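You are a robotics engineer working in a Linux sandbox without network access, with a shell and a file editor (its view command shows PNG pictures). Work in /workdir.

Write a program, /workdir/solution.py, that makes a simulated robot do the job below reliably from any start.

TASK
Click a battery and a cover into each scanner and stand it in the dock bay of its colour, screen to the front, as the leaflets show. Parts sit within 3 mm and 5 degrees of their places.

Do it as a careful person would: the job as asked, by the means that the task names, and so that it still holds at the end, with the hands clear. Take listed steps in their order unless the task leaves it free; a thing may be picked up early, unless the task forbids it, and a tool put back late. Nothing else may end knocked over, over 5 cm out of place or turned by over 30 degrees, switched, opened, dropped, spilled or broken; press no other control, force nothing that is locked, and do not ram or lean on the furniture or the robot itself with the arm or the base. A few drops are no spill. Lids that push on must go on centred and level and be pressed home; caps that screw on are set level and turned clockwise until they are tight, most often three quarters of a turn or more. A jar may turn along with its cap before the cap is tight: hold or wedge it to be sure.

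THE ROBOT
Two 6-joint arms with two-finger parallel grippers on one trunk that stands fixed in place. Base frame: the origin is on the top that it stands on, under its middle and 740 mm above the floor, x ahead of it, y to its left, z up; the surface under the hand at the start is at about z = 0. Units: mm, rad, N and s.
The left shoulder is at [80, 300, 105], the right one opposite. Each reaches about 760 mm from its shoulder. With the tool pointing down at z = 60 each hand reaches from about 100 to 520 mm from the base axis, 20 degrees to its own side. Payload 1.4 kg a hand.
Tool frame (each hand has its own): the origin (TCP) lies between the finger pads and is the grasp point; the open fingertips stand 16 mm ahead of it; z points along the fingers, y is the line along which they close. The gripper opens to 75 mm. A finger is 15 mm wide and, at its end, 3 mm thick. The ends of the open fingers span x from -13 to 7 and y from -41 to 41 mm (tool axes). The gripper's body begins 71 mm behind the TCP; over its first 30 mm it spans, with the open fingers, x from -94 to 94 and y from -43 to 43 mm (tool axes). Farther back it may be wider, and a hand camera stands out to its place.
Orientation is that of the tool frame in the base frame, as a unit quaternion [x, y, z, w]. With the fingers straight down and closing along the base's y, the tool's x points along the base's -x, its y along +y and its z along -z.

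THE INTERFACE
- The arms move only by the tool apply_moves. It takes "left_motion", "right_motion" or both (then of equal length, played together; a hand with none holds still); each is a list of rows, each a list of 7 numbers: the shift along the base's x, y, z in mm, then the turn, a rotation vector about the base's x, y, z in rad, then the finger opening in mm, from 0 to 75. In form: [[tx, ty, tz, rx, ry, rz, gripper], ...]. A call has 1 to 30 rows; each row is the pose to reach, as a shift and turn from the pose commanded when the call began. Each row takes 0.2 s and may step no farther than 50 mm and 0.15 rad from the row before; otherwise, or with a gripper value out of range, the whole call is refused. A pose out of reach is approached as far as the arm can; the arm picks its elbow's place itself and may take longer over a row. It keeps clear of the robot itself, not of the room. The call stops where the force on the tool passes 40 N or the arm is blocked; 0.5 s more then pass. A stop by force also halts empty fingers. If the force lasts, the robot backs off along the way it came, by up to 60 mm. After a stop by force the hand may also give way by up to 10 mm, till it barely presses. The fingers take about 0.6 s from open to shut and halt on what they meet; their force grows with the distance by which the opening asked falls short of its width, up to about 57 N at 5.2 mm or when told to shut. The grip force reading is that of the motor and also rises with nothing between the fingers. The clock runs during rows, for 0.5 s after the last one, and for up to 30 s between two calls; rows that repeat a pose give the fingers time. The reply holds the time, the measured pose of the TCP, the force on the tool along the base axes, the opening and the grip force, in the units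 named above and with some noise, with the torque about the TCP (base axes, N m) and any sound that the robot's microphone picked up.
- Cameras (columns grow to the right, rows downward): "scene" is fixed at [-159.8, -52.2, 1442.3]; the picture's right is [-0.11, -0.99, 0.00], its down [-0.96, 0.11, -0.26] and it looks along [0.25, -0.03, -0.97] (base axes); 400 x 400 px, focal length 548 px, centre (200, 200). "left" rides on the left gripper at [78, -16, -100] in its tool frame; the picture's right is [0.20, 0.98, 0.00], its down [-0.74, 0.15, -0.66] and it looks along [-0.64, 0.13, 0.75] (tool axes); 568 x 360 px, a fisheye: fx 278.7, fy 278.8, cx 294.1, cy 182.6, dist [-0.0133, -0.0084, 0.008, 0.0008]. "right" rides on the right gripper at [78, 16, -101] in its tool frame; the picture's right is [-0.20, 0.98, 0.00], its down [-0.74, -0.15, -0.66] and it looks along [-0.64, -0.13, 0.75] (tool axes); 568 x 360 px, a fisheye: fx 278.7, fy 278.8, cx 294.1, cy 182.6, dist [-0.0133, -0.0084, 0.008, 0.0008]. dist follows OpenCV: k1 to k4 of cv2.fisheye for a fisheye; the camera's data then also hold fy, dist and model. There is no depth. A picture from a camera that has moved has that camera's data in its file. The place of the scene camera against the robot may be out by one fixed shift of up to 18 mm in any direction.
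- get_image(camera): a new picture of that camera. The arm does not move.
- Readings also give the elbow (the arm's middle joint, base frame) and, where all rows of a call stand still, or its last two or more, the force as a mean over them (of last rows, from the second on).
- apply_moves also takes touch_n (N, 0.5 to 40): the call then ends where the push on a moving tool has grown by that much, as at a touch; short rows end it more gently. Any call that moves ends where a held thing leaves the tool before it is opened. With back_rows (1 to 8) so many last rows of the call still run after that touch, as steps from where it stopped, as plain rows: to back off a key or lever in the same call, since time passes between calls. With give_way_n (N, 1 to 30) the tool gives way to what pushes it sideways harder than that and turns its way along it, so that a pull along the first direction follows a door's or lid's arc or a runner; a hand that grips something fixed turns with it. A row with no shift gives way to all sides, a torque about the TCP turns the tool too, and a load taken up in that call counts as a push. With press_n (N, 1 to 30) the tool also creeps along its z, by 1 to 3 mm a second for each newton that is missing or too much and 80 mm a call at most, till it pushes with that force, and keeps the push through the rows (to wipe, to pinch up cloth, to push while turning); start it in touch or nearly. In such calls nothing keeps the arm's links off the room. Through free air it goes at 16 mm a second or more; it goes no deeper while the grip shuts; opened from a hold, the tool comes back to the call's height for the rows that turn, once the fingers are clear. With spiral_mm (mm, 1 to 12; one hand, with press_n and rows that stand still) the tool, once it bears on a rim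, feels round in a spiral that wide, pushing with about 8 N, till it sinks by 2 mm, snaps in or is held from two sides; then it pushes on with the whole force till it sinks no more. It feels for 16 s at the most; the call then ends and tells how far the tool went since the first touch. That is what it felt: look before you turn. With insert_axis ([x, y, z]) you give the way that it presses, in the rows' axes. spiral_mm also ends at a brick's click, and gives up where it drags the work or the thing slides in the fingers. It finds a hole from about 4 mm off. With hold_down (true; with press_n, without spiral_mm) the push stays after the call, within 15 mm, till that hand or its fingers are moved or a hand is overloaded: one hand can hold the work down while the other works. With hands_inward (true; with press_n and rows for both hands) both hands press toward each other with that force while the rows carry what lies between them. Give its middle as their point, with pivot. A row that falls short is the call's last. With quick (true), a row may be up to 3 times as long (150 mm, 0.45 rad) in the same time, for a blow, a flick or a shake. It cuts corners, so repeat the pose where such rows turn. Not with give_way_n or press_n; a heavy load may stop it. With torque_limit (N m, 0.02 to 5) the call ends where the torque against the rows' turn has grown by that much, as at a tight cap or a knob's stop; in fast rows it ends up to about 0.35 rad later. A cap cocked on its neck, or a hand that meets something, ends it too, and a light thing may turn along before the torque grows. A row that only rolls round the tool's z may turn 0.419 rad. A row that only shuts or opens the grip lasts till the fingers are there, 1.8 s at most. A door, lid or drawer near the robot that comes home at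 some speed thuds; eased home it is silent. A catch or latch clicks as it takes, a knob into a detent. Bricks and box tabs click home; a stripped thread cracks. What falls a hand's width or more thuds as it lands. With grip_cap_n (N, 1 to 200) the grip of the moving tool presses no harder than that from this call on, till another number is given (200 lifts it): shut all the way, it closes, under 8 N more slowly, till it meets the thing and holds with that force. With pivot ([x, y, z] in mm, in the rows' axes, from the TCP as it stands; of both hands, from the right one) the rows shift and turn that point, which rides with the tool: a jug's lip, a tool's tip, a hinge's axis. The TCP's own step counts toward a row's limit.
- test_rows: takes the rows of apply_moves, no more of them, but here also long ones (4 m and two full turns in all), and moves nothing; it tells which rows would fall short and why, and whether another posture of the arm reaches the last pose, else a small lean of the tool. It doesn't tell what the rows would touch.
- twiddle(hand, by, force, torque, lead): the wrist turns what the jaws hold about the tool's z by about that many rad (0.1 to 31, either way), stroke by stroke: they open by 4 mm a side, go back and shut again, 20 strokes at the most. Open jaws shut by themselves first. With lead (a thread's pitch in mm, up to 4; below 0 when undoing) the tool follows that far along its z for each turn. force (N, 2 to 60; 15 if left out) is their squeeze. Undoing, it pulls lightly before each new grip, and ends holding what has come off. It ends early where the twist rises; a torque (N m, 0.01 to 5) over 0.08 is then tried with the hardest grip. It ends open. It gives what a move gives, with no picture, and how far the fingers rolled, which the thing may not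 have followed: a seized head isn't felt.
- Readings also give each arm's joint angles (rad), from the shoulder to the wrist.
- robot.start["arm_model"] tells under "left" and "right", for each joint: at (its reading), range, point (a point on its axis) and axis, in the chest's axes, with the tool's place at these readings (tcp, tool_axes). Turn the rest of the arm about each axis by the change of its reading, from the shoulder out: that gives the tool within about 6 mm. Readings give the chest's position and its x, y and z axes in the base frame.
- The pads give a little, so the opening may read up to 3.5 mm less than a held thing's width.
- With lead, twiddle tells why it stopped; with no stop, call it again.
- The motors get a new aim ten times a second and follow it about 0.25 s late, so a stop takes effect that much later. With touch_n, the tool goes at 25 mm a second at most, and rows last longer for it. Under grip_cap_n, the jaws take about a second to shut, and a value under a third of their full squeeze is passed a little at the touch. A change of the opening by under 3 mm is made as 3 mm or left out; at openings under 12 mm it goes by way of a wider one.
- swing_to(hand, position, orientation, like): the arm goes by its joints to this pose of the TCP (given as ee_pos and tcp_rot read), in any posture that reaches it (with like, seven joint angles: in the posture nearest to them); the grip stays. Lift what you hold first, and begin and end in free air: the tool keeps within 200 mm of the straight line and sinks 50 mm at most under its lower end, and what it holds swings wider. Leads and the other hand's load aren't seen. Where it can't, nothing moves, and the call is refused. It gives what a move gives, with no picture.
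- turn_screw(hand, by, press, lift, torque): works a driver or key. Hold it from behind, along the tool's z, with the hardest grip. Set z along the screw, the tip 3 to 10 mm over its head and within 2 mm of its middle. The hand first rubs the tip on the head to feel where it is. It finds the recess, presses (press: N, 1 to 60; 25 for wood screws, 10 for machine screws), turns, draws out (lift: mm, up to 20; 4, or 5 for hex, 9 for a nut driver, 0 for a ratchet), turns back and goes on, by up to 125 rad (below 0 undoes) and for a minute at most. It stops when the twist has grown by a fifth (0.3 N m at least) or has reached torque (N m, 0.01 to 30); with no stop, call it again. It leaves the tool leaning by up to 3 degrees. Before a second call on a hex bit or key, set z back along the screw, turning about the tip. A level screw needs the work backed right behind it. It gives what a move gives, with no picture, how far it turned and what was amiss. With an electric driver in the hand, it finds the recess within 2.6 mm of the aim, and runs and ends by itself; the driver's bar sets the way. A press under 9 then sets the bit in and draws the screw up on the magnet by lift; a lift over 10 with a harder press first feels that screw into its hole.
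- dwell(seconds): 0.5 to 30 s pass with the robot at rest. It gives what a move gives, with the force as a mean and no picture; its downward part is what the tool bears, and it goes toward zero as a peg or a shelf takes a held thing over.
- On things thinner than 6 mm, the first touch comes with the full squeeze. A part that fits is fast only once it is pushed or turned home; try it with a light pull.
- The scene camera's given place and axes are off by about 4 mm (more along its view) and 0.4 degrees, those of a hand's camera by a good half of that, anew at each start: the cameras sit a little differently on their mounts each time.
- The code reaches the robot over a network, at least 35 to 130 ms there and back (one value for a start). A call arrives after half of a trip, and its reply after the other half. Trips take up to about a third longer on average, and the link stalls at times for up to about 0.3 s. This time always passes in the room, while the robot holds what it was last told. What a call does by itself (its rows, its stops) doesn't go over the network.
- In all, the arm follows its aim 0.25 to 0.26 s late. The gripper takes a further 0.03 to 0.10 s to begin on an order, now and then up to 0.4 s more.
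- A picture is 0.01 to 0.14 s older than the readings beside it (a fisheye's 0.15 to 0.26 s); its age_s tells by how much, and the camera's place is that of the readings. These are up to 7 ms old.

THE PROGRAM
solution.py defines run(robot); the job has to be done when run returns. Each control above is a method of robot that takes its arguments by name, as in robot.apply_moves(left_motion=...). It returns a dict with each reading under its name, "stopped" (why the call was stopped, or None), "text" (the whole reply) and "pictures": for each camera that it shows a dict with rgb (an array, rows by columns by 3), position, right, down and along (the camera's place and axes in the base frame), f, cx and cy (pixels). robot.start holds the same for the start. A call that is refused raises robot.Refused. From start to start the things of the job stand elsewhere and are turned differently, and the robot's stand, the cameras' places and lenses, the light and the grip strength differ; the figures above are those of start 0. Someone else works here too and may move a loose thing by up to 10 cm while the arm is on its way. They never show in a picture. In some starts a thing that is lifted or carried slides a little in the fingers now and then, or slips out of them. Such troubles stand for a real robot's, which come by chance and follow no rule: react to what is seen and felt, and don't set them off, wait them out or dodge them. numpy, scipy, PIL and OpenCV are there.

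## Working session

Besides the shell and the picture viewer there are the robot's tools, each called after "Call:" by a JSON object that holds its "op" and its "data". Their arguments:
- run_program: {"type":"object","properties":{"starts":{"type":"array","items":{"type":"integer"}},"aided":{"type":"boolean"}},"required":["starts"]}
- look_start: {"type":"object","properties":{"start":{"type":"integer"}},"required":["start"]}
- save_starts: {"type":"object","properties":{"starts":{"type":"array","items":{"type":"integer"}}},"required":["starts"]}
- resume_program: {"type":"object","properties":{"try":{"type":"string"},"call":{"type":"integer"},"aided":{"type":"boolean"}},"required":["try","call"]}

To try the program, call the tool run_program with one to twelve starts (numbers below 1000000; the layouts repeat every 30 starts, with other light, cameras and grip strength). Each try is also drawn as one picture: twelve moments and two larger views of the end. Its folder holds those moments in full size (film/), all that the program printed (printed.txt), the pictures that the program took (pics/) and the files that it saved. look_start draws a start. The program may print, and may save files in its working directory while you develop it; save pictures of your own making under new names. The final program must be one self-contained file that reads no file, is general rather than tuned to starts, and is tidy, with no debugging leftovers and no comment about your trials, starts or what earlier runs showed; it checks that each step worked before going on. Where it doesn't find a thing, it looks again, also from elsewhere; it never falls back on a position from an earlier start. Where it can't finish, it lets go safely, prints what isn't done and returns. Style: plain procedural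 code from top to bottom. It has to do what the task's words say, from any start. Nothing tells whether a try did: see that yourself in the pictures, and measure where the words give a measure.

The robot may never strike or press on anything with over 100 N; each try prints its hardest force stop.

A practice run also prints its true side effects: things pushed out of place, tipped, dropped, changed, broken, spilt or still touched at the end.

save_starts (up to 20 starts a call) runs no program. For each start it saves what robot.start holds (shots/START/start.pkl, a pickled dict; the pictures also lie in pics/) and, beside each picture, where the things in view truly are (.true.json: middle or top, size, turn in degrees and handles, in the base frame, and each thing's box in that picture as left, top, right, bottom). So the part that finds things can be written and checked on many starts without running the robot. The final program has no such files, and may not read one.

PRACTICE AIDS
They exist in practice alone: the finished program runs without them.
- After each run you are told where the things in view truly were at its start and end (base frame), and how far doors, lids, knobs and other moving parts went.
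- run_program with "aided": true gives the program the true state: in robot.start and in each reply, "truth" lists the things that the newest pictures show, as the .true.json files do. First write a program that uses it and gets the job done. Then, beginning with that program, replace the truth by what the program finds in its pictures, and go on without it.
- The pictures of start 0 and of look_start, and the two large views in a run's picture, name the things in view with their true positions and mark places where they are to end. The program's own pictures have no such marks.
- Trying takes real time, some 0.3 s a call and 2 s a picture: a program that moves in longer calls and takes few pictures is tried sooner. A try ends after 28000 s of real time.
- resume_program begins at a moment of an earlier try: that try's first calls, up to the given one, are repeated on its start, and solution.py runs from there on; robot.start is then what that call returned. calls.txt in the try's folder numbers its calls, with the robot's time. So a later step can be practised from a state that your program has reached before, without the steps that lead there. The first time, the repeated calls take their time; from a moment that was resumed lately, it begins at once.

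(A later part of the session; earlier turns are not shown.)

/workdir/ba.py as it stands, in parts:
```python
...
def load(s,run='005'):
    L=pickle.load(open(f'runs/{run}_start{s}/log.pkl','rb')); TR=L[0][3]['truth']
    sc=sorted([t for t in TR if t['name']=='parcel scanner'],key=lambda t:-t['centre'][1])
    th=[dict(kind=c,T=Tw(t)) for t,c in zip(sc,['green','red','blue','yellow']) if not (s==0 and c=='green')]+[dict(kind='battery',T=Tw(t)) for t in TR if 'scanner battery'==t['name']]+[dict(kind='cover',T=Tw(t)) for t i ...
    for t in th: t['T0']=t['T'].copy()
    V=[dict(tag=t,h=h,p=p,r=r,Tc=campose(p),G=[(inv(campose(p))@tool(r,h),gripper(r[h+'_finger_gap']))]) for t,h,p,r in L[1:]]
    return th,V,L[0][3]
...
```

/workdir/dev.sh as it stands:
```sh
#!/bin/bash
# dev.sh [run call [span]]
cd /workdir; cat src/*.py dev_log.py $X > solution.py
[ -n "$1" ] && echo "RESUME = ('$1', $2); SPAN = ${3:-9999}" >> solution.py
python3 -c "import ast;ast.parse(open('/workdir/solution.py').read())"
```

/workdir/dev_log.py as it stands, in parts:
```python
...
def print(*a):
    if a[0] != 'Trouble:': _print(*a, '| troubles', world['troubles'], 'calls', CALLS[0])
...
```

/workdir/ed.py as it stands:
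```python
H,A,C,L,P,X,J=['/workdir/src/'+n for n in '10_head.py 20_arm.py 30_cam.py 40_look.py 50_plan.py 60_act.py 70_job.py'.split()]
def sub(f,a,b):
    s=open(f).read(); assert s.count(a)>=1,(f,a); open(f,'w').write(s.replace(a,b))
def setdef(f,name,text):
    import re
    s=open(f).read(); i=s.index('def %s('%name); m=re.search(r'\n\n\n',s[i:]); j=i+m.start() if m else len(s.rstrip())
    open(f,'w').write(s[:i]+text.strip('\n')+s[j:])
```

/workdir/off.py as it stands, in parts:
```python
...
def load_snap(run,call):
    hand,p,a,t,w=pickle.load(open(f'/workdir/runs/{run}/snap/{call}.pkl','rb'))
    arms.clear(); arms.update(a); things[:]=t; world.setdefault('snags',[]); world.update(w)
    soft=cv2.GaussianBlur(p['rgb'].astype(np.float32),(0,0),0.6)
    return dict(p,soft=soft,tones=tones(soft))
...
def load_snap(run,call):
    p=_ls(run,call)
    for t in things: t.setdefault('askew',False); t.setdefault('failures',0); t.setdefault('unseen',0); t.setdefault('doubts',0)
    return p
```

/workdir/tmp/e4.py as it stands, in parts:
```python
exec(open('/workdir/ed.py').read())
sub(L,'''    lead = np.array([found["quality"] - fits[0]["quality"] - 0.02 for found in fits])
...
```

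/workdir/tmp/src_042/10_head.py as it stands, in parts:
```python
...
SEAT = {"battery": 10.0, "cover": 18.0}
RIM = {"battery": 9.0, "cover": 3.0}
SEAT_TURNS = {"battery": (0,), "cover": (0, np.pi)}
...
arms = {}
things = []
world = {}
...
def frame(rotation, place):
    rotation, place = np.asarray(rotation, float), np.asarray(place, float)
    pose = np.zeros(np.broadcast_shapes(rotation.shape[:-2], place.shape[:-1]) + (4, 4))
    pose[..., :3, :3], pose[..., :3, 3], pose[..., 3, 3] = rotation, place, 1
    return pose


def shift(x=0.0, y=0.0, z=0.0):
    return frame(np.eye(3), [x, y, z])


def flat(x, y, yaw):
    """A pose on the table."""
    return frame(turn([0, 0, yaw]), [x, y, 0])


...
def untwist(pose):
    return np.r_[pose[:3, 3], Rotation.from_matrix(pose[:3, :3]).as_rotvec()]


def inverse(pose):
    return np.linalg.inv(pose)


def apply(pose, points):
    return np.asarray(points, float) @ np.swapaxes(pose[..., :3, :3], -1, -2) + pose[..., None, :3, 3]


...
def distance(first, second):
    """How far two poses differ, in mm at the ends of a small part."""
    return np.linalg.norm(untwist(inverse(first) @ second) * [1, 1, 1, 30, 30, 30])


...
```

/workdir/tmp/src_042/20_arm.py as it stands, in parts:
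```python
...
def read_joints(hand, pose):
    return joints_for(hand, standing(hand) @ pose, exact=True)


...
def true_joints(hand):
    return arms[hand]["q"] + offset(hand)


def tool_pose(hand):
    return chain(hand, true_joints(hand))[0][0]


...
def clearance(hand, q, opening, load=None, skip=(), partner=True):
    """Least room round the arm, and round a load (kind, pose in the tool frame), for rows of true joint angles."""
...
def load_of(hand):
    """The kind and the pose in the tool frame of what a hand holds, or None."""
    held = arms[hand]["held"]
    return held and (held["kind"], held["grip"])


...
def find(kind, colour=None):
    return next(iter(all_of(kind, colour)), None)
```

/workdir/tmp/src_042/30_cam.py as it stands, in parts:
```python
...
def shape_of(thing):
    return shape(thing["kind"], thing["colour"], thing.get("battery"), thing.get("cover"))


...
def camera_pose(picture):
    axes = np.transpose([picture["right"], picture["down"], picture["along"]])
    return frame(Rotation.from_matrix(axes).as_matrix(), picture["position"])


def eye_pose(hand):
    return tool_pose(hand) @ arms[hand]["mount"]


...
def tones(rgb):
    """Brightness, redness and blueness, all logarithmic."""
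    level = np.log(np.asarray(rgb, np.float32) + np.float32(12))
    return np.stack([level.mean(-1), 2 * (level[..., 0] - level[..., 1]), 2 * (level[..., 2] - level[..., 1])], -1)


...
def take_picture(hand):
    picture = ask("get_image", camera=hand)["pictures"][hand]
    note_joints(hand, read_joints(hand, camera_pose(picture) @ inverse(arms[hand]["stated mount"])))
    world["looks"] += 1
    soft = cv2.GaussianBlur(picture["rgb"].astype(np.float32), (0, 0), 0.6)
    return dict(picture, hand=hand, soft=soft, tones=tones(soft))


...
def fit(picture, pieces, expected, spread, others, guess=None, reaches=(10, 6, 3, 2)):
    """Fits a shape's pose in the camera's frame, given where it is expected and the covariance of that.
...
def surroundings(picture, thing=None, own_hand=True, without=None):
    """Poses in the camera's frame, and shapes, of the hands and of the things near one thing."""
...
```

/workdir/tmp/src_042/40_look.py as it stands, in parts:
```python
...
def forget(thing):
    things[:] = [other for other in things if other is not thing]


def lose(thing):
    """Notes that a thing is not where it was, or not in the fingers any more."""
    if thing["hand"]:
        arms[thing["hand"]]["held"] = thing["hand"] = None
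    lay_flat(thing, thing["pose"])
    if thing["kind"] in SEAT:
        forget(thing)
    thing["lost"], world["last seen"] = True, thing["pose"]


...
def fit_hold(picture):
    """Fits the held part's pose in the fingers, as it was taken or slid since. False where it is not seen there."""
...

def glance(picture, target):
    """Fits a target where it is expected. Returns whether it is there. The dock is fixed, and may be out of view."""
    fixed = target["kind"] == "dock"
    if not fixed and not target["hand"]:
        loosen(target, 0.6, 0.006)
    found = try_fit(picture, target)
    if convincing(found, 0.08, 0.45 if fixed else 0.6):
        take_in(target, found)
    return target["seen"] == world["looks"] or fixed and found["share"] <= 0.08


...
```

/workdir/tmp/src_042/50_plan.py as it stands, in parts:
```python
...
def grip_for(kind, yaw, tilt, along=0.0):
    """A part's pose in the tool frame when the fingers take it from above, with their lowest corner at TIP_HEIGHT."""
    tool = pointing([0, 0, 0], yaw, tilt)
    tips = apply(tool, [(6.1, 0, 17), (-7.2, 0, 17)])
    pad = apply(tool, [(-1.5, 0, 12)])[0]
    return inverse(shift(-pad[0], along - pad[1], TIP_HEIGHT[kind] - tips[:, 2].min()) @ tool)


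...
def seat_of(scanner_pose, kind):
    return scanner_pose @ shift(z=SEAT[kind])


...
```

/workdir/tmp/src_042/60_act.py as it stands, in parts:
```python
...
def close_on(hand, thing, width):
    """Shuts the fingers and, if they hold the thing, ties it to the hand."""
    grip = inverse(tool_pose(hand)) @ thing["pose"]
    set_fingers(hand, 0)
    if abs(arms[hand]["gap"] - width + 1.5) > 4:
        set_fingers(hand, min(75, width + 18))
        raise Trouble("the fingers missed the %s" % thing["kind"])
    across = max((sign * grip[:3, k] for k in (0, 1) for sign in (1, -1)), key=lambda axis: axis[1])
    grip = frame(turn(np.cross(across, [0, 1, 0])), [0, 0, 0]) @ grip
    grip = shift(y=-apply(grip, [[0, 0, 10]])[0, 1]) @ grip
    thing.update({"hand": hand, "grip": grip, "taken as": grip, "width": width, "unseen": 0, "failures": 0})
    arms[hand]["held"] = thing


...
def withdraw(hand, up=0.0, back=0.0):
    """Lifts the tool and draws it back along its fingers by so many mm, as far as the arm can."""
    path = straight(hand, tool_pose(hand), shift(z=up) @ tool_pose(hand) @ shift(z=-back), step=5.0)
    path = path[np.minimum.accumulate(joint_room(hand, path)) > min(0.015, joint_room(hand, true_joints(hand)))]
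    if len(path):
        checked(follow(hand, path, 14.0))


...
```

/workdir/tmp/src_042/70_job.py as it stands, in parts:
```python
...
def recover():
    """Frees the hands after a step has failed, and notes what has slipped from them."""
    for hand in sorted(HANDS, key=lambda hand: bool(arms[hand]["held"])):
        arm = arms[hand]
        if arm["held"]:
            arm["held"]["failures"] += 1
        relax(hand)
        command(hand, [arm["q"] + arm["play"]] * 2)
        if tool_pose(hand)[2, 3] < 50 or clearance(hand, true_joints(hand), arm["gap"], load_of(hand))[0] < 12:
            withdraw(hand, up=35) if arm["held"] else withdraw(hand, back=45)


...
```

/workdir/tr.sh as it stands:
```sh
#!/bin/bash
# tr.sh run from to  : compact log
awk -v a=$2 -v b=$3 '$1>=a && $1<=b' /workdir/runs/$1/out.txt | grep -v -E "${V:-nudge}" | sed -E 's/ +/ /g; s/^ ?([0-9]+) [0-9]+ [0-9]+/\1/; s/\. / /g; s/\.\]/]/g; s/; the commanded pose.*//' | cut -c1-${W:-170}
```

View /workdir/tmp/b.png

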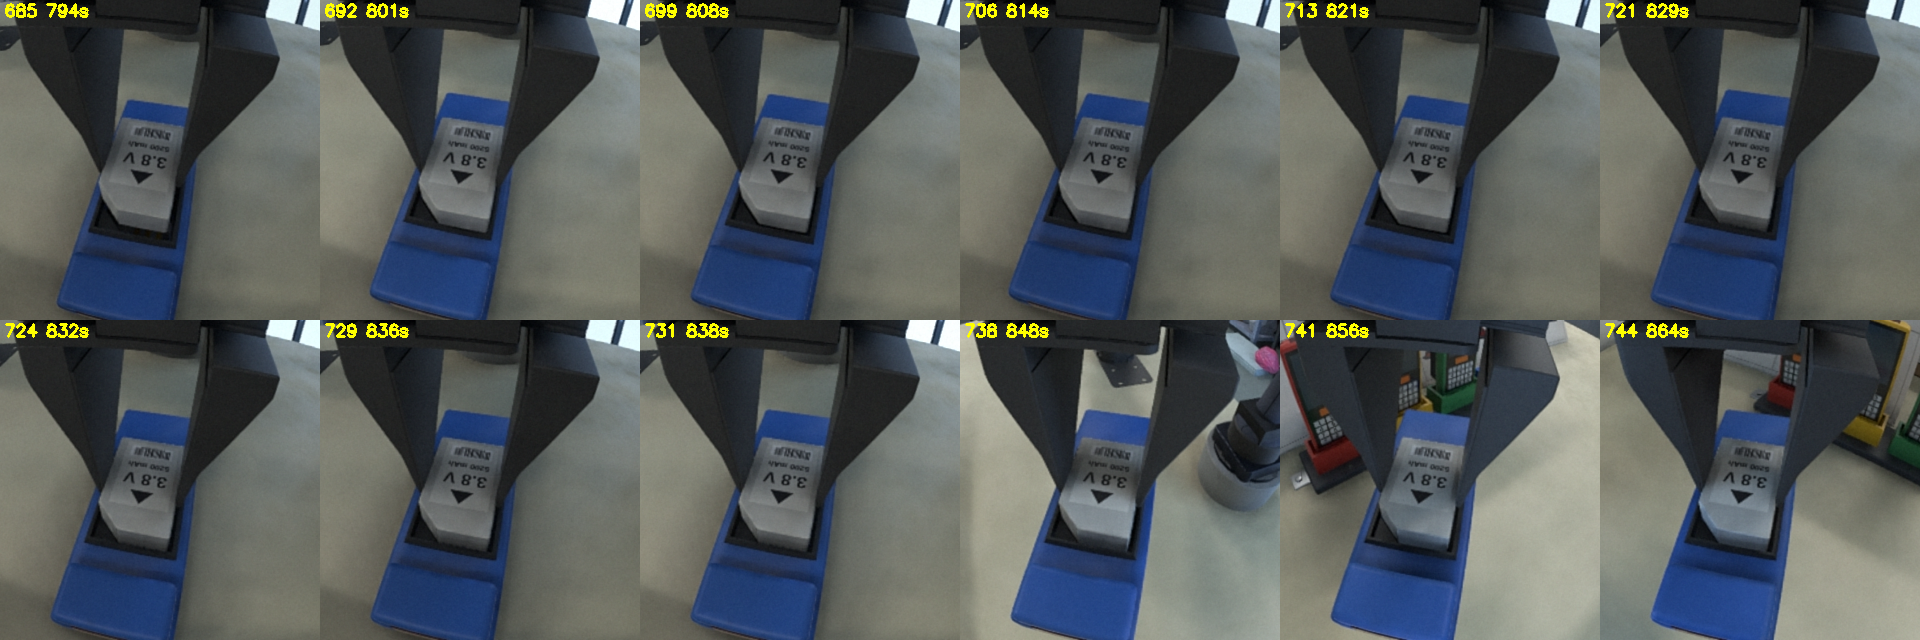

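```bash
cd /workdir && cat > tmp/e5.py <<'EOF'
exec(open('/workdir/ed.py').read())
sub(L,'''def glance(''','''def check_load(picture):
    """Where a lost scanner hangs on the held part, which has caught in its seat, notes the scanner as held instead."""
    hand = picture["hand"]
    part, eye, spread = arms[hand]["held"], eye_pose(hand), np.diag(np.square([2, 2, 4, 0.12, 0.12, 0.05]))
    kind = part["kind"]
    fit_hold(picture)
    for scanner, yaw in product([thing for thing in things if thing["lost"]], SEAT_TURNS[kind]):
        pose = part["pose"] @ flat(0, 0, yaw) @ shift(z=-SEAT[kind] - RIM[kind] / 2)
        others = surroundings(picture, dict(scanner, pose=pose), without=scanner)
        found = fit(picture, shape_of(scanner), inverse(eye) @ pose, spread, others, reaches=(14, 8, 4, 2))
        seen, grip = eye @ found["pose"], arms[hand]["mount"] @ found["pose"]
        if found["quality"] > 0.7 and distance(seen, pose) < 12 and seen[2, 3] > 15:
            scanner.update({kind: "loose", "lost": False, "pose": seen})
            tie(hand, scanner, grip, part["width"])
            return forget(part)


def glance(''')
sub(L,'''def lose(thing):''','''def tie(hand, thing, grip, width):
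    """Notes that a hand holds a thing at this pose in the tool frame."""
    thing.update({"hand": hand, "grip": grip, "taken as": grip, "width": width, "unseen": 0, "failures": 0})
    arms[hand]["held"] = thing


def lose(thing):''')
sub(X,'''    grip = shift(y=-apply(grip, [[0, 0, 10]])[0, 1]) @ grip
    thing.update({"hand": hand, "grip": grip, "taken as": grip, "width": width, "unseen": 0, "failures": 0})
    arms[hand]["held"] = thing
''','''    tie(hand, thing, shift(y=-apply(grip, [[0, 0, 10]])[0, 1]) @ grip, width)
''')
sub(J,'''        if tool_pose(hand)[2, 3] < 50 or clearance(hand, true_joints(hand), arm["gap"], load_of(hand))[0] < 12:
            withdraw(hand, up=35) if arm["held"] else withdraw(hand, back=45)
''','''        low = tool_pose(hand)[2, 3] < (65 if arm["held"] else 50)
        if low or clearance(hand, true_joints(hand), arm["gap"], load_of(hand))[0] < 12:
            withdraw(hand, up=35) if arm["held"] else withdraw(hand, back=45)
        if arm["held"] and arm["held"]["kind"] in SEAT:
            check_load(take_picture(hand))
''')
sub(J,'''and notes what has slipped from them."""''','''and notes what has slipped from them or has come up with them."""''')
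EOF
python3 tmp/e5.py && awk 'length>120{print FILENAME": "FNR}' src/*.py; ./tr.sh 035_start122 98 112 | cut -c1-110; ./dev.sh 037_start128 616 55
```

```text
99 servo left battery[260 -56] fn 1.5
100 look battery[260 -55] q0.97 s1.00 change [-0.4 -0.6 -0.5 0.2 0.2 -0.1] 
100 close_on left battery[260 -55] 36
103 hold True 0.95 gap 34.9 change [ 0.3 0.1 0 0.2 -0 0.1]
103 fit_part left battery[258 -52] redscanner[261 -57]
103 go_to left [259 -56 74]
105 servo left redscanner[261 -57] fn 3
106 hold True 0.95 gap 34.9 change [-0 0 -0 -0.1 -0 0 ]
106 look redscanner[261 -57] q0.43 s0.50 change [0 0 0 0 0 0] REL [ 0 0.4 36.6 0.8 -0.3 -0.3] F [-2.9 4.9 -3.6
108 hold True 0.94 gap 34.9 change [ 0 0 -0 0 0 -0]
108 look redscanner[261 -57] q0.46 s0.50 change [ 0 0 0 -0 0 -0] REL [ 0.1 0.5 36.7 0.8 -0.3 -0.3] F [-2.9 4.9
109 survey left 13 -> 13 gbyB missing 0
109 TROUBLE the scanner is not where it was
109 truth s(260,-54,42 -87/12) s(322,-273,14 -96/0) s(274,42,14 -82/0) s(318,-186,14 -90/0) b(260,-55,54 -87/2
109 recover
111 search fn [261 -56 0]
```

Call:
{"op": "resume_program", "data": {"try": "037_start128", "call": 616, "aided": true}}

```text
start 128: the program ran to its end; ended at 800 s after 74 calls; force stops 0; side effects: none; picture: runs/046_start128/film.png
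truly, at the start (base frame, mm): parcel scanner middle [316.0, 185.0, 14.0], turned -78.0 degrees; parcel scanner middle [281.0, -21.0, 14.0], turned -92.0 degrees; parcel scanner middle [270.0, 300.0, 14.0], turned -76.0 degrees; parcel scanner middle [245.0, 67.0, 14.0], turned -90.0 degrees; scanner battery middle [267.0, 392.0, 9.0], turned -133.0 degrees; battery cover middle [108.0, 24.0, 7.0], turned -92.0 degrees; scanner battery middle [201.0, 481.0, 9.0], turned -97.0 degrees; battery cover middle [228.0, -174.0, 7.0], turned -80.0 degrees; scanner battery middle [433.0, 374.0, 9.0], turned -81.0 degrees; battery cover middle [335.0, -102.0, 7.0], turned -94.0 degrees; scanner battery middle [309.0, 482.0, 9.0], turned 98.0 degrees; battery cover middle [441.0, -144.0, 7.0], turned -120.0 degrees; leaflet middle [610.0, 390.0, 133.0], turned -91.0 degrees; leaflet middle [614.0, -102.0, 133.0], turned -90.0 degrees; trial parcel middle [805.0, -367.0, 80.0], turned 84.0 degrees; trial parcel middle [805.0, -362.0, 30.0], turned 95.0 degrees
truly, at the end (base frame, mm): parcel scanner middle [461.0, 269.0, 87.0], turned 90.0 degrees; parcel scanner middle [461.0, 181.0, 87.0], turned 90.0 degrees; parcel scanner middle [460.0, 95.0, 87.0], turned 90.0 degrees; parcel scanner middle [259.0, 59.0, 14.0], turned -100.0 degrees; battery cover middle [471.0, 95.0, 87.0], turned 90.0 degrees; scanner battery middle [259.0, 59.0, 19.0], turned -100.0 degrees; battery cover middle [472.0, 269.0, 87.0], turned 90.0 degrees; battery cover middle [289.0, -210.0, 7.0], turned 80.0 degrees; leaflet middle [614.0, -102.0, 133.0], turned -90.0 degrees; leaflet middle [610.0, 390.0, 133.0], turned -91.0 degrees
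DEV ABORT
```

```bash
cd /workdir && V="nudge|hold|look|servo|go_to" W=130 ./tr.sh 046_start128 610 700
```

```text
617 fit_part left battery[247 54] bluescanner[247 65]
623 survey left 7 -> 7 C missing 0
623 TROUBLE the scanner is not where it was
623 truth s(461,269,87 90/90) s(461,181,87 90/90) s(460,95,87 90/90) s(247,65,40 -92/13) b(466,181,87 91/90) c(471,95,87 90/90) b(
623 recover
626 lay_aside left
626 put_down left [260 60 0]
629 survey left 6 -> 6 missing 0
631 let_go left 50
635 press_home bluescanner[260 61] battery
643 sits battery True q0.74 s1.00 [ 0.76 2.47 2.44 -0.7 2.88 -0.44]
657 SOUND heard: snap
661 fetch cover bluescanner[260 59]
661 move cover[ 437 -128] arr arr
661 pick_up right cover[ 437 -128] way1.7
661 park left
668 survey right 6 -> 6 DC missing 0
677 close_on right cover[ 443 -144] 52
680 put_down right [ 290 -210 0]
684 survey right 6 -> 6 missing 0
686 let_go right 66
690 END s(461,269,87 90/90) s(461,181,87 90/90) s(460,95,87 90/90) s(259,59,14 -100/0) b(466,181,87 91/90) c(471,95,87 90/90) b(46
```

```bash
cd /workdir && ./dev.sh 035_start122 103 45 && cat > tmp/t4.py <<'EOF'
exec(open('/workdir/off.py').read())
import re
# a held battery's state from the logged run of the same start, with the failing run's picture put in
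lines=open('/workdir/runs/045_start227/out.txt').read().splitlines()
cs=[int(l.split()[0]) for l in lines if ' hold True' in l and 'gap 3' in l]
for name in ('794','786'):
    p=load_snap('045_start227',[c for c in cs if pickle.load(open(f'/workdir/runs/045_start227/snap/{c}.pkl','rb'))[0]=='left'][0])
    d=json.load(open(f'/workdir/runs/044_start227/pics/{name}_left.json')); rgb=cv2.imread(f'/workdir/runs/044_start227/pics/{name}_left.png')[...,::-1].copy()
    soft=cv2.GaussianBlur(rgb.astype(np.float32),(0,0),0.6)
    p=dict(p,rgb=rgb,soft=soft,tones=tones(soft),**{k:d[k] for k in ('position','right','down','along')})
    part=arms['left']['held']
    if part['grip'][0,1]*grip_for('battery',-np.pi/2,0)[0,1]<0: part['grip']=part['taken as']=part['grip']@flat(0,0,np.pi)
    arms['left']['q']=read_joints('left',camera_pose(p)@inverse(arms['left']['stated mount'])); part['pose']=tool_pose('left')@part['grip']
    blue=find('scanner','blue'); blue['lost']=True; things[:]=[blue,part]; world.setdefault('snags',[])
    _fit=fit
    def fit(*a,**k):
        f=_fit(*a,**k); print('  q%.2f s%.2f z%.0f'%(f['quality'],f['share'],(eye_pose('left')@f['pose'])[2,3]),end=''); return f
    check_load(p); fit=_fit
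    print('\n',name,'held:',arms['left']['held']['kind'], (untwist(inverse(seat_of(blue['pose'],'battery'))@part['pose'])*[1,1,1,57,57,57]).round(1))
EOF
python3 tmp/t4.py
```

```text
  q0.52 s0.70 z125  q0.77 s0.69 z127  q0.77 s0.69 z127  q0.77 s0.69 z127  q0.35 s0.73 z122  q0.77 s0.69 z127  q0.35 s0.73 z122  q0.77 s0.69 z127  q1.00 s0.51 z110
 794 held: scanner [ 0.1  0.3  6.6 -2.3  0.1 -0.5]
  q0.35 s0.71 z22  q0.73 s0.68 z24  q0.26 s0.73 z18  q0.73 s0.68 z24  q0.26 s0.73 z18  q0.73 s0.68 z24  q0.26 s0.73 z18  q0.73 s0.68 z24  q0.98 s0.52 z8
 786 held: battery [-111.4  -48.6   14.1   -3.2   -0.3   -4.5]
```

Call:
{"op": "resume_program", "data": {"try": "035_start122", "call": 103, "aided": true}}

```text
start 122: the program ran to its end; ended at 165 s after 61 calls; force stops 1, the hardest at 40 N; side effects: scan cover3 is still touched; picture: runs/047_start122/film.png
truly, at the start (base frame, mm): parcel scanner middle [261.0, -62.0, 14.0], turned -86.0 degrees; parcel scanner middle [322.0, -273.0, 14.0], turned -96.0 degrees; parcel scanner middle [274.0, 42.0, 14.0], turned -82.0 degrees; parcel scanner middle [318.0, -186.0, 14.0], turned -90.0 degrees; scanner battery middle [228.0, 131.0, 9.0], turned -49.0 degrees; battery cover middle [161.0, -327.0, 7.0], turned -95.0 degrees; scanner battery middle [183.0, 226.0, 9.0], turned -116.0 degrees; battery cover middle [151.0, -419.0, 7.0], turned -121.0 degrees; scanner battery middle [455.0, 185.0, 9.0], turned -86.0 degrees; battery cover middle [266.0, -356.0, 7.0], turned -80.0 degrees; scanner battery middle [445.0, 247.0, 9.0], turned -110.0 degrees; battery cover middle [348.0, -465.0, 7.0], turned -31.0 degrees; leaflet middle [604.0, -347.0, 133.0], turned -90.0 degrees; leaflet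 middle [603.0, 118.0, 133.0], turned -89.0 degrees; trial parcel middle [795.0, -452.0, 23.0], turned 83.0 degrees
truly, at the end (base frame, mm): parcel scanner middle [259.0, -61.0, 14.0], turned -79.0 degrees; parcel scanner middle [322.0, -273.0, 14.0], turned -96.0 degrees; parcel scanner middle [274.0, 42.0, 14.0], turned -82.0 degrees; parcel scanner middle [318.0, -186.0, 14.0], turned -90.0 degrees; scanner battery middle [259.0, -61.0, 19.0], turned -79.0 degrees; battery cover middle [161.0, -327.0, 7.0], turned -95.0 degrees; scanner battery middle [183.0, 226.0, 9.0], turned -116.0 degrees; battery cover middle [151.0, -419.0, 7.0], turned -121.0 degrees; battery cover middle [266.0, -356.0, 7.0], turned -80.0 degrees; scanner battery middle [445.0, 247.0, 9.0], turned -110.0 degrees; battery cover middle [348.0, -465.0, 43.0], turned -31.0 degrees; leaflet middle [604.0, -347.0, 133.0], turned -90.0 degrees; leaflet middle [603.0, 118.0, 133.0], turned -89.0 degrees
DEV ABORT
```

```bash
cd /workdir && V="nudge|hold|look|servo|go_to" W=120 ./tr.sh 047_start122 100 170
```

```text
104 fit_part left battery[258 -52] redscanner[261 -57]
110 survey left 13 -> 13 gbyB missing 0
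110 TROUBLE the scanner is not where it was
110 truth s(261,-53,41 -87/12) s(322,-273,14 -96/0) s(274,42,14 -82/0) s(318,-186,14 -90/0) b(261,-54,53 -87/1) c(161,-3
110 recover
113 lay_aside left
113 put_down left [260 -60 0]
116 survey left 12 -> 12 Dgby missing 0
118 let_go left 50
121 press_home redscanner[261 -62] battery
128 sits battery True q0.95 s1.00 [ 0.06 -0.66 7.25 -0 -11.73 0.17]
144 STOP stopped in row 5 (left hand): the force on the tool passed its limit at 40 N (the readings are from after the s
144 SOUND heard: snap
147 fetch cover redscanner[261 -62]
147 pick_up right cover[ 347 -469] way0.0
152 survey right 12 -> 12 CCCC missing 0
161 close_on right cover[ 349 -468] 52
164 END s(259,-61,14 -79/0) s(322,-273,14 -96/0) s(274,42,14 -82/0) s(318,-186,14 -90/0) b(259,-61,19 -79/0) c(161,-327,
```

```bash
cd /workdir && rm -rf tmp/src_048 && cp -r src tmp/src_048 && cat src/*.py > solution.py && cp solution.py tmp/solution_048.py && awk 'length>120{print FNR}' solution.py; python3 - <<'EOF'
import ast,re
s=open('/workdir/solution.py').read(); t=ast.parse(s)
names=[n.name for n in t.body if isinstance(n,(ast.FunctionDef,ast.ClassDef))]
print('unused:',[n for n in names if len(re.findall(r'\b'+n+r'\b',s))<2],'dups:',{n for n in names if names.count(n)>1},'truth' in s,'open(' in s,'RESUME' in s)
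EOF
```

```text
unused: [] dups: set() False False False
```

Call:
{"op": "run_program", "data": {"starts": [230,233,236,239,242,245,246,248,250,254,257,258]}}

```text
start 230: the program ran to its end; ended at 909 s after 756 calls; force stops 0; side effects: none; picture: runs/048_start230/film.png
truly, at the start (base frame, mm): parcel scanner middle [267.0, -63.0, 14.0], turned -82.0 degrees; parcel scanner middle [258.0, -284.0, 14.0], turned -91.0 degrees; parcel scanner middle [268.0, 49.0, 14.0], turned -84.0 degrees; parcel scanner middle [251.0, -178.0, 14.0], turned -73.0 degrees; scanner battery middle [247.0, 127.0, 9.0], turned -104.0 degrees; battery cover middle [245.0, -362.0, 7.0], turned -93.0 degrees; scanner battery middle [231.0, 198.0, 9.0], turned 127.0 degrees; battery cover middle [163.0, -449.0, 7.0], turned -101.0 degrees; scanner battery middle [370.0, 119.0, 9.0], turned -91.0 degrees; battery cover middle [360.0, -367.0, 7.0], turned -66.0 degrees; scanner battery middle [448.0, 225.0, 9.0], turned -115.0 degrees; battery cover middle [437.0, -478.0, 7.0], turned -95.0 degrees; leaflet middle [611.0, -358.0, 133.0], turned -89.0 degrees; leaflet middle [606.0, 122.0, 133.0], turned -87.0 degrees; trial parcel middle [805.0, 358.0, 120.0], turned 81.0 degrees; trial parcel middle [795.0, -452.0, 23.0], turned 83.0 degrees
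truly, at the end (base frame, mm): parcel scanner middle [460.0, 18.0, 87.0], turned 90.0 degrees; parcel scanner middle [461.0, -68.0, 87.0], turned 90.0 degrees; parcel scanner middle [461.0, -155.0, 87.0], turned 90.0 degrees; parcel scanner middle [461.0, -243.0, 87.0], turned 90.0 degrees; battery cover middle [472.0, -155.0, 87.0], turned 90.0 degrees; battery cover middle [472.0, -68.0, 87.0], turned 90.0 degrees; battery cover middle [471.0, 18.0, 87.0], turned 90.0 degrees; battery cover middle [472.0, -243.0, 87.0], turned -90.0 degrees; leaflet middle [611.0, -358.0, 133.0], turned -89.0 degrees; leaflet middle [606.0, 122.0, 133.0], turned -87.0 degrees
All four scanners stand in their bays.

start 233: the program ran to its end; ended at 919 s after 743 calls; force stops 0; side effects: none; picture: runs/048_start233/film.png
truly, at the start (base frame, mm): parcel scanner middle [274.0, 84.0, 14.0], turned -102.0 degrees; parcel scanner middle [288.0, -130.0, 14.0], turned -83.0 degrees; parcel scanner middle [239.0, 175.0, 14.0], turned -87.0 degrees; parcel scanner middle [315.0, -14.0, 14.0], turned -94.0 degrees; scanner battery middle [159.0, 253.0, 9.0], turned -81.0 degrees; battery cover middle [223.0, -222.0, 7.0], turned -93.0 degrees; scanner battery middle [209.0, 365.0, 9.0], turned -109.0 degrees; battery cover middle [175.0, -311.0, 7.0], turned -89.0 degrees; scanner battery middle [290.0, 288.0, 9.0], turned -63.0 degrees; battery cover middle [442.0, -221.0, 7.0], turned -83.0 degrees; scanner battery middle [426.0, 378.0, 9.0], turned -177.0 degrees; battery cover middle [283.0, -317.0, 7.0], turned -62.0 degrees; leaflet middle [606.0, 308.0, 133.0], turned -90.0 degrees; leaflet middle [604.0, -197.0, 133.0], turned -92.0 degrees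; trial parcel middle [795.0, 348.0, 25.0], turned 98.0 degrees
truly, at the end (base frame, mm): parcel scanner middle [461.0, 169.0, 87.0], turned 90.0 degrees; parcel scanner middle [462.0, 81.0, 87.0], turned 90.0 degrees; parcel scanner middle [460.0, -5.0, 87.0], turned 91.0 degrees; parcel scanner middle [461.0, -92.0, 87.0], turned 90.0 degrees; battery cover middle [472.0, 169.0, 87.0], turned 90.0 degrees; battery cover middle [472.0, -92.0, 87.0], turned -90.0 degrees; battery cover middle [471.0, -5.0, 87.0], turned -89.0 degrees; battery cover middle [473.0, 81.0, 87.0], turned 90.0 degrees; leaflet middle [606.0, 308.0, 133.0], turned -90.0 degrees; leaflet middle [604.0, -197.0, 133.0], turned -92.0 degrees
Trouble: the cover is not where it was
All four scanners stand in their bays.

start 236: the program ran to its end; ended at 806 s after 704 calls; force stops 0; side effects: none; picture: runs/048_start236/film.png
truly, at the start (base frame, mm): parcel scanner middle [241.0, 17.0, 14.0], turned -89.0 degrees; parcel scanner middle [247.0, -172.0, 14.0], turned -86.0 degrees; parcel scanner middle [309.0, 122.0, 14.0], turned -93.0 degrees; parcel scanner middle [266.0, -85.0, 14.0], turned -97.0 degrees; scanner battery middle [218.0, 217.0, 9.0], turned -100.0 degrees; battery cover middle [255.0, -251.0, 7.0], turned -91.0 degrees; scanner battery middle [355.0, 392.0, 9.0], turned 148.0 degrees; battery cover middle [235.0, -383.0, 7.0], turned -72.0 degrees; scanner battery middle [425.0, 233.0, 9.0], turned 107.0 degrees; battery cover middle [368.0, -270.0, 7.0], turned -113.0 degrees; scanner battery middle [314.0, 238.0, 9.0], turned -57.0 degrees; battery cover middle [340.0, -392.0, 7.0], turned -76.0 degrees; leaflet middle [604.0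, 223.0, 133.0], turned -90.0 degrees; leaflet middle [614.0, -259.0, 133.0], turned -90.0 degrees; trial parcel middle [795.0, 298.0, 25.0], turned 98.0 degrees; trial parcel middle [795.0, -352.0, 23.0], turned 83.0 degrees
truly, at the end (base frame, mm): parcel scanner middle [460.0, 118.0, 87.0], turned 90.0 degrees; parcel scanner middle [460.0, 31.0, 87.0], turned 90.0 degrees; parcel scanner middle [463.0, -56.0, 87.0], turned 90.0 degrees; parcel scanner middle [461.0, -142.0, 87.0], turned 90.0 degrees; battery cover middle [472.0, -142.0, 87.0], turned 90.0 degrees; battery cover middle [474.0, -56.0, 87.0], turned 90.0 degrees; battery cover middle [472.0, 118.0, 87.0], turned 90.0 degrees; battery cover middle [472.0, 31.0, 87.0], turned 90.0 degrees; leaflet middle [604.0, 223.0, 133.0], turned -90.0 degrees; leaflet middle [614.0, -259.0, 133.0], turned -90.0 degrees
All four scanners stand in their bays.

start 239: the program ran to its end; ended at 1013 s after 840 calls; force stops 0; side effects: none; picture: runs/048_start239/film.png
truly, at the start (base frame, mm): parcel scanner middle [311.0, 168.0, 14.0], turned -87.0 degrees; parcel scanner middle [259.0, -20.0, 14.0], turned -106.0 degrees; parcel scanner middle [228.0, 270.0, 14.0], turned -93.0 degrees; parcel scanner middle [310.0, 84.0, 14.0], turned -94.0 degrees; scanner battery middle [171.0, 351.0, 9.0], turned 116.0 degrees; battery cover middle [232.0, -126.0, 7.0], turned -93.0 degrees; scanner battery middle [264.0, 412.0, 9.0], turned 50.0 degrees; battery cover middle [98.0, -128.0, 7.0], turned -117.0 degrees; scanner battery middle [428.0, 399.0, 9.0], turned -127.0 degrees; battery cover middle [386.0, -111.0, 7.0], turned -87.0 degrees; scanner battery middle [438.0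, 484.0, 9.0], turned -74.0 degrees; battery cover middle [426.0, -242.0, 7.0], turned -59.0 degrees; leaflet middle [607.0, 401.0, 133.0], turned -91.0 degrees; leaflet middle [600.0, -91.0, 133.0], turned -92.0 degrees; trial parcel middle [805.0, -367.0, 80.0], turned 84.0 degrees; trial parcel middle [795.0, -202.0, 23.0], turned 83.0 degrees
truly, at the end (base frame, mm): parcel scanner middle [460.0, 268.0, 87.0], turned 90.0 degrees; parcel scanner middle [460.0, 182.0, 87.0], turned 90.0 degrees; parcel scanner middle [461.0, 94.0, 87.0], turned 90.0 degrees; parcel scanner middle [460.0, 7.0, 87.0], turned 90.0 degrees; battery cover middle [472.0, 94.0, 87.0], turned 90.0 degrees; battery cover middle [472.0, 268.0, 87.0], turned -90.0 degrees; battery cover middle [471.0, 182.0, 87.0], turned 90.0 degrees; battery cover middle [472.0, 7.0, 87.0], turned -90.0 degrees; leaflet middle [607.0, 401.0, 133.0], turned -91.0 degrees; leaflet middle [600.0, -91.0, 133.0], turned -92.0 degrees
All four scanners stand in their bays.

start 242: the program ran to its end; ended at 1031 s after 906 calls; force stops 0; side effects: none; picture: runs/048_start242/film.png
truly, at the start (base frame, mm): parcel scanner middle [261.0, -62.0, 14.0], turned -86.0 degrees; parcel scanner middle [322.0, -273.0, 14.0], turned -96.0 degrees; parcel scanner middle [274.0, 42.0, 14.0], turned -82.0 degrees; parcel scanner middle [318.0, -186.0, 14.0], turned -90.0 degrees; scanner battery middle [228.0, 131.0, 9.0], turned -49.0 degrees; battery cover middle [161.0, -327.0, 7.0], turned -95.0 degrees; scanner battery middle [183.0, 226.0, 9.0], turned -116.0 degrees; battery cover middle [151.0, -419.0, 7.0], turned -121.0 degrees; scanner battery middle [455.0, 185.0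, 9.0], turned -86.0 degrees; battery cover middle [266.0, -356.0, 7.0], turned -80.0 degrees; scanner battery middle [445.0, 247.0, 9.0], turned -110.0 degrees; battery cover middle [348.0, -465.0, 7.0], turned -31.0 degrees; leaflet middle [604.0, -347.0, 133.0], turned -90.0 degrees; leaflet middle [603.0, 118.0, 133.0], turned -89.0 degrees; trial parcel middle [805.0, 358.0, 120.0], turned 81.0 degrees; trial parcel middle [795.0, -452.0, 23.0], turned 83.0 degrees
truly, at the end (base frame, mm): parcel scanner middle [461.0, 18.0, 87.0], turned 90.0 degrees; parcel scanner middle [461.0, -68.0, 87.0], turned 90.0 degrees; parcel scanner middle [460.0, -155.0, 87.0], turned 91.0 degrees; parcel scanner middle [461.0, -242.0, 87.0], turned 90.0 degrees; battery cover middle [472.0, -242.0, 87.0], turned -90.0 degrees; battery cover middle [472.0, -155.0, 87.0], turned 91.0 degrees; battery cover middle [472.0, -68.0, 87.0], turned 90.0 degrees; battery cover middle [472.0, 18.0, 87.0], turned -90.0 degrees; leaflet middle [604.0, -347.0, 133.0], turned -90.0 degrees; leaflet middle [603.0, 118.0, 133.0], turned -89.0 degrees
Trouble: the battery has moved
Trouble: the scanner is not seen in the fingers
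Trouble: the scanner is not seen in the fingers
All four scanners stand in their bays.

start 245: the program ran to its end; ended at 892 s after 741 calls; force stops 0; side effects: none; picture: runs/048_start245/film.png
truly, at the start (base frame, mm): parcel scanner middle [320.0, -12.0, 14.0], turned -97.0 degrees; parcel scanner middle [290.0, -205.0, 14.0], turned -87.0 degrees; parcel scanner middle [320.0, 96.0, 14.0], turned 98.0 degrees; parcel scanner middle [327.0, -120.0, 14.0], turned -85.0 degrees; scanner battery middle [189.0, 160.0, 9.0], turned -84.0 degrees; battery cover middle [197.0, -291.0, 7.0], turned -90.0 degrees; scanner battery middle [244.0, 273.0, 9.0], turned -88.0 degrees; battery cover middle [247.0, -431.0, 7.0], turned -72.0 degrees; scanner battery middle [278.0, 195.0, 9.0], turned -90.0 degrees; battery cover middle [324.0, -309.0, 7.0], turned -95.0 degrees; scanner battery middle [370.0, 238.0, 9.0], turned 155.0 degrees; battery cover middle [363.0, -399.0, 7.0], turned -78.0 degrees; leaflet middle [612.0, -325.0, 133.0], turned -90.0 degrees; leaflet middle [604.0, 173.0, 133.0], turned -90.0 degrees; trial parcel middle [795.0, -402.0, 23.0], turned 83.0 degrees
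truly, at the end (base frame, mm): parcel scanner middle [460.0, 68.0, 87.0], turned 90.0 degrees; parcel scanner middle [461.0, -18.0, 87.0], turned 90.0 degrees; parcel scanner middle [463.0, -105.0, 87.0], turned 90.0 degrees; parcel scanner middle [461.0, -193.0, 87.0], turned 90.0 degrees; battery cover middle [472.0, -193.0, 87.0], turned 90.0 degrees; battery cover middle [474.0, -105.0, 87.0], turned 90.0 degrees; battery cover middle [472.0, 68.0, 87.0], turned 90.0 degrees; battery cover middle [472.0, -18.0, 87.0], turned 90.0 degrees; leaflet middle [612.0, -325.0, 133.0], turned -90.0 degrees; leaflet middle [604.0, 173.0, 133.0], turned -90.0 degrees
All four scanners stand in their bays.

start 246: the program ran to its end; ended at 881 s after 782 calls; force stops 1, the hardest at 40 N; side effects: none; picture: runs/048_start246/film.png
truly, at the start (base frame, mm): parcel scanner middle [304.0, 17.0, 14.0], turned -88.0 degrees; parcel scanner middle [275.0, -137.0, 14.0], turned -91.0 degrees; parcel scanner middle [286.0, 116.0, 14.0], turned -111.0 degrees; parcel scanner middle [281.0, -59.0, 14.0], turned -89.0 degrees; scanner battery middle [277.0, 229.0, 9.0], turned -122.0 degrees; battery cover middle [134.0, -189.0, 7.0], turned -70.0 degrees; scanner battery middle [411.0, 387.0, 9.0], turned -9.0 degrees; battery cover middle [238.0, -359.0, 7.0], turned -76.0 degrees; scanner battery middle [443.0, 305.0, 9.0], turned -113.0 degrees; battery cover middle [335.0, -256.0, 7.0], turned -93.0 degrees; scanner battery middle [376.0, 220.0, 9.0], turned -77.0 degrees; battery cover middle [431.0, -281.0, 7.0], turned -72.0 degrees; leaflet middle [600.0, 232.0, 133.0], turned -88.0 degrees; leaflet middle [604.0, -247.0, 133.0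], turned -90.0 degrees; trial parcel middle [795.0, 298.0, 25.0], turned 98.0 degrees; trial parcel middle [795.0, -352.0, 23.0], turned 83.0 degrees
truly, at the end (base frame, mm): parcel scanner middle [462.0, 118.0, 87.0], turned 90.0 degrees; parcel scanner middle [460.0, 31.0, 87.0], turned 89.0 degrees; parcel scanner middle [460.0, -56.0, 87.0], turned 91.0 degrees; parcel scanner middle [460.0, -143.0, 87.0], turned 90.0 degrees; battery cover middle [471.0, 31.0, 87.0], turned 89.0 degrees; battery cover middle [472.0, -55.0, 87.0], turned 91.0 degrees; battery cover middle [473.0, 118.0, 87.0], turned 90.0 degrees; battery cover middle [472.0, -143.0, 87.0], turned -90.0 degrees; leaflet middle [600.0, 232.0, 133.0], turned -88.0 degrees; leaflet middle [604.0, -247.0, 133.0], turned -90.0 degrees
Trouble: no clear way for the right hand
All four scanners stand in their bays.

start 248: the program ran to its end; ended at 858 s after 726 calls; force stops 0; side effects: none; picture: runs/048_start248/film.png
truly, at the start (base frame, mm): parcel scanner middle [316.0, 185.0, 14.0], turned -78.0 degrees; parcel scanner middle [281.0, -21.0, 14.0], turned -92.0 degrees; parcel scanner middle [270.0, 300.0, 14.0], turned -76.0 degrees; parcel scanner middle [245.0, 67.0, 14.0], turned -90.0 degrees; scanner battery middle [267.0, 392.0, 9.0], turned -133.0 degrees; battery cover middle [108.0, 24.0, 7.0], turned -92.0 degrees; scanner battery middle [201.0, 481.0, 9.0], turned -97.0 degrees; battery cover middle [228.0, -174.0, 7.0], turned -80.0 degrees; scanner battery middle [433.0, 374.0, 9.0], turned -81.0 degrees; battery cover middle [335.0, -102.0, 7.0], turned -94.0 degrees; scanner battery middle [309.0, 482.0, 9.0], turned 98.0 degrees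; battery cover middle [441.0, -144.0, 7.0], turned -120.0 degrees; leaflet middle [610.0, 390.0, 133.0], turned -91.0 degrees; leaflet middle [614.0, -102.0, 133.0], turned -90.0 degrees; trial parcel middle [805.0, -362.0, 30.0], turned 95.0 degrees
truly, at the end (base frame, mm): parcel scanner middle [461.0, 269.0, 87.0], turned 90.0 degrees; parcel scanner middle [460.0, 181.0, 87.0], turned 90.0 degrees; parcel scanner middle [461.0, 94.0, 87.0], turned 90.0 degrees; parcel scanner middle [461.0, 7.0, 87.0], turned 90.0 degrees; battery cover middle [472.0, 94.0, 87.0], turned 90.0 degrees; battery cover middle [471.0, 181.0, 87.0], turned 90.0 degrees; battery cover middle [472.0, 269.0, 87.0], turned 90.0 degrees; battery cover middle [472.0, 7.0, 87.0], turned -90.0 degrees; leaflet middle [610.0, 390.0, 133.0], turned -91.0 degrees; leaflet middle [614.0, -102.0, 133.0], turned -90.0 degrees
Trouble: no clear way for the left hand
All four scanners stand in their bays.

start 250: the program ran to its end; ended at 915 s after 773 calls; force stops 0; side effects: none; picture: runs/048_start250/film.png
truly, at the start (base frame, mm): parcel scanner middle [303.0, -129.0, 14.0], turned -95.0 degrees; parcel scanner middle [266.0, -289.0, 14.0], turned -90.0 degrees; parcel scanner middle [297.0, -43.0, 14.0], turned 93.0 degrees; parcel scanner middle [295.0, -210.0, 14.0], turned -88.0 degrees; scanner battery middle [284.0, 59.0, 9.0], turned -25.0 degrees; battery cover middle [227.0, -371.0, 7.0], turned -72.0 degrees; scanner battery middle [217.0, 156.0, 9.0], turned -121.0 degrees; battery cover middle [169.0, -453.0, 7.0], turned -90.0 degrees; scanner battery middle [442.0, 113.0, 9.0], turned -157.0 degrees; battery cover middle [377.0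, -402.0, 7.0], turned -77.0 degrees; scanner battery middle [318.0, 204.0, 9.0], turned -73.0 degrees; battery cover middle [418.0, -529.0, 7.0], turned 108.0 degrees; leaflet middle [604.0, -397.0, 133.0], turned -90.0 degrees; leaflet middle [604.0, 73.0, 133.0], turned -90.0 degrees; trial parcel middle [803.0, 306.0, 88.0], turned 97.0 degrees; trial parcel middle [805.0, 308.0, 120.0], turned 81.0 degrees
truly, at the end (base frame, mm): parcel scanner middle [461.0, -31.0, 87.0], turned 90.0 degrees; parcel scanner middle [461.0, -118.0, 87.0], turned 90.0 degrees; parcel scanner middle [461.0, -206.0, 87.0], turned 90.0 degrees; parcel scanner middle [461.0, -293.0, 87.0], turned 90.0 degrees; battery cover middle [472.0, -118.0, 87.0], turned -90.0 degrees; battery cover middle [472.0, -206.0, 87.0], turned 90.0 degrees; battery cover middle [472.0, -31.0, 87.0], turned -90.0 degrees; battery cover middle [472.0, -293.0, 87.0], turned -90.0 degrees; leaflet middle [604.0, -397.0, 133.0], turned -90.0 degrees; leaflet middle [604.0, 73.0, 133.0], turned -90.0 degrees
Trouble: the scanner is not where it was
All four scanners stand in their bays.

start 254: the program ran to its end; ended at 1065 s after 915 calls; force stops 0; side effects: none; picture: runs/048_start254/film.png
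truly, at the start (base frame, mm): parcel scanner middle [263.0, 94.0, 14.0], turned 79.0 degrees; parcel scanner middle [263.0, -110.0, 14.0], turned -88.0 degrees; parcel scanner middle [304.0, 205.0, 14.0], turned -96.0 degrees; parcel scanner middle [291.0, 3.0, 14.0], turned -87.0 degrees; scanner battery middle [145.0, 230.0, 9.0], turned -118.0 degrees; battery cover middle [176.0, -199.0, 7.0], turned -124.0 degrees; scanner battery middle [254.0, 397.0, 9.0], turned -124.0 degrees; battery cover middle [231.0, -340.0, 7.0], turned -59.0 degrees; scanner battery middle [355.0, 295.0, 9.0], turned -90.0 degrees; battery cover middle [440.0, -241.0, 7.0], turned -109.0 degrees; scanner battery middle [445.0, 397.0, 9.0], turned -87.0 degrees; battery cover middle [305.0, -215.0, 7.0], turned -178.0 degrees; leaflet middle [604.0, 273.0, 133.0], turned -90.0 degrees; leaflet middle [604.0, -197.0, 133.0], turned -90.0 degrees; trial parcel middle [795.0, 348.0, 25.0], turned 98.0 degrees
truly, at the end (base frame, mm): parcel scanner middle [461.0, 169.0, 87.0], turned 90.0 degrees; parcel scanner middle [462.0, 82.0, 87.0], turned 90.0 degrees; parcel scanner middle [460.0, -5.0, 87.0], turned 90.0 degrees; parcel scanner middle [461.0, -92.0, 87.0], turned 90.0 degrees; battery cover middle [471.0, -5.0, 87.0], turned 90.0 degrees; battery cover middle [474.0, 82.0, 87.0], turned 90.0 degrees; battery cover middle [472.0, -92.0, 87.0], turned -90.0 degrees; battery cover middle [472.0, 169.0, 87.0], turned -90.0 degrees; leaflet middle [604.0, 273.0, 133.0], turned -90.0 degrees; leaflet middle [604.0, -197.0, 133.0], turned -90.0 degrees
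All four scanners stand in their bays.

start 257: the program ran to its end; ended at 949 s after 779 calls; force stops 0; side effects: none; picture: runs/048_start257/film.png
truly, at the start (base frame, mm): parcel scanner middle [282.0, -25.0, 14.0], turned -82.0 degrees; parcel scanner middle [279.0, -195.0, 14.0], turned -89.0 degrees; parcel scanner middle [285.0, 96.0, 14.0], turned -94.0 degrees; parcel scanner middle [295.0, -110.0, 14.0], turned -88.0 degrees; scanner battery middle [241.0, 192.0, 9.0], turned 121.0 degrees; battery cover middle [248.0, -277.0, 7.0], turned -68.0 degrees; scanner battery middle [235.0, 307.0, 9.0], turned -85.0 degrees; battery cover middle [146.0, -379.0, 7.0], turned -107.0 degrees; scanner battery middle [356.0, 210.0, 9.0], turned 94.0 degrees; battery cover middle [354.0, -285.0, 7.0], turned -55.0 degrees; scanner battery middle [359.0, 285.0, 9.0], turned -103.0 degrees; battery cover middle [395.0, -457.0, 7.0], turned -61.0 degrees; leaflet middle [606.0, -306.0, 133.0], turned -92.0 degrees; leaflet middle [607.0, 141.0, 133.0], turned -91.0 degrees; trial parcel middle [803.0, 406.0, 88.0], turned 97.0 degrees; trial parcel middle [805.0, 408.0, 120.0], turned 81.0 degrees
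truly, at the end (base frame, mm): parcel scanner middle [462.0, 68.0, 87.0], turned 90.0 degrees; parcel scanner middle [460.0, -18.0, 87.0], turned 91.0 degrees; parcel scanner middle [460.0, -105.0, 87.0], turned 91.0 degrees; parcel scanner middle [462.0, -193.0, 87.0], turned 90.0 degrees; battery cover middle [473.0, 68.0, 87.0], turned 90.0 degrees; battery cover middle [473.0, -193.0, 87.0], turned -90.0 degrees; battery cover middle [471.0, -18.0, 87.0], turned 91.0 degrees; battery cover middle [472.0, -105.0, 87.0], turned 91.0 degrees; leaflet middle [606.0, -306.0, 133.0], turned -92.0 degrees; leaflet middle [607.0, 141.0, 133.0], turned -91.0 degrees
Trouble: the cover is not where it was
Trouble: the move was stopped: the battery slipped out of the fingers
Trouble: no clear way for the right hand
All four scanners stand in their bays.

start 258: the program ran to its end; ended at 890 s after 747 calls; force stops 0; side effects: none; picture: runs/048_start258/film.png
truly, at the start (base frame, mm): parcel scanner middle [295.0, -21.0, 14.0], turned -102.0 degrees; parcel scanner middle [273.0, -231.0, 14.0], turned -96.0 degrees; parcel scanner middle [297.0, 87.0, 14.0], turned 103.0 degrees; parcel scanner middle [279.0, -133.0, 14.0], turned -91.0 degrees; scanner battery middle [156.0, 54.0, 9.0], turned -68.0 degrees; battery cover middle [130.0, -182.0, 7.0], turned -107.0 degrees; scanner battery middle [188.0, 197.0, 9.0], turned -107.0 degrees; battery cover middle [161.0, -365.0, 7.0], turned 104.0 degrees; scanner battery middle [293.0, 169.0, 9.0], turned -98.0 degrees; battery cover middle [373.0, -310.0, 7.0], turned -87.0 degrees; scanner battery middle [357.0, 311.0, 9.0], turned -35.0 degrees; battery cover middle [429.0, -414.0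, 7.0], turned -66.0 degrees; leaflet middle [601.0, -261.0, 133.0], turned -93.0 degrees; leaflet middle [597.0, 228.0, 133.0], turned -85.0 degrees; trial parcel middle [795.0, 248.0, 25.0], turned 98.0 degrees
truly, at the end (base frame, mm): parcel scanner middle [463.0, 68.0, 87.0], turned 90.0 degrees; parcel scanner middle [463.0, -19.0, 87.0], turned 90.0 degrees; parcel scanner middle [460.0, -105.0, 87.0], turned 90.0 degrees; parcel scanner middle [460.0, -193.0, 87.0], turned 90.0 degrees; battery cover middle [474.0, -19.0, 87.0], turned 90.0 degrees; battery cover middle [471.0, -193.0, 87.0], turned 90.0 degrees; battery cover middle [474.0, 68.0, 87.0], turned 90.0 degrees; battery cover middle [471.0, -105.0, 87.0], turned -90.0 degrees; leaflet middle [601.0, -261.0, 133.0], turned -93.0 degrees; leaflet middle [597.0, 228.0, 133.0], turned -85.0 degrees
Trouble: no clear way for the right hand
All four scanners stand in their bays.
```

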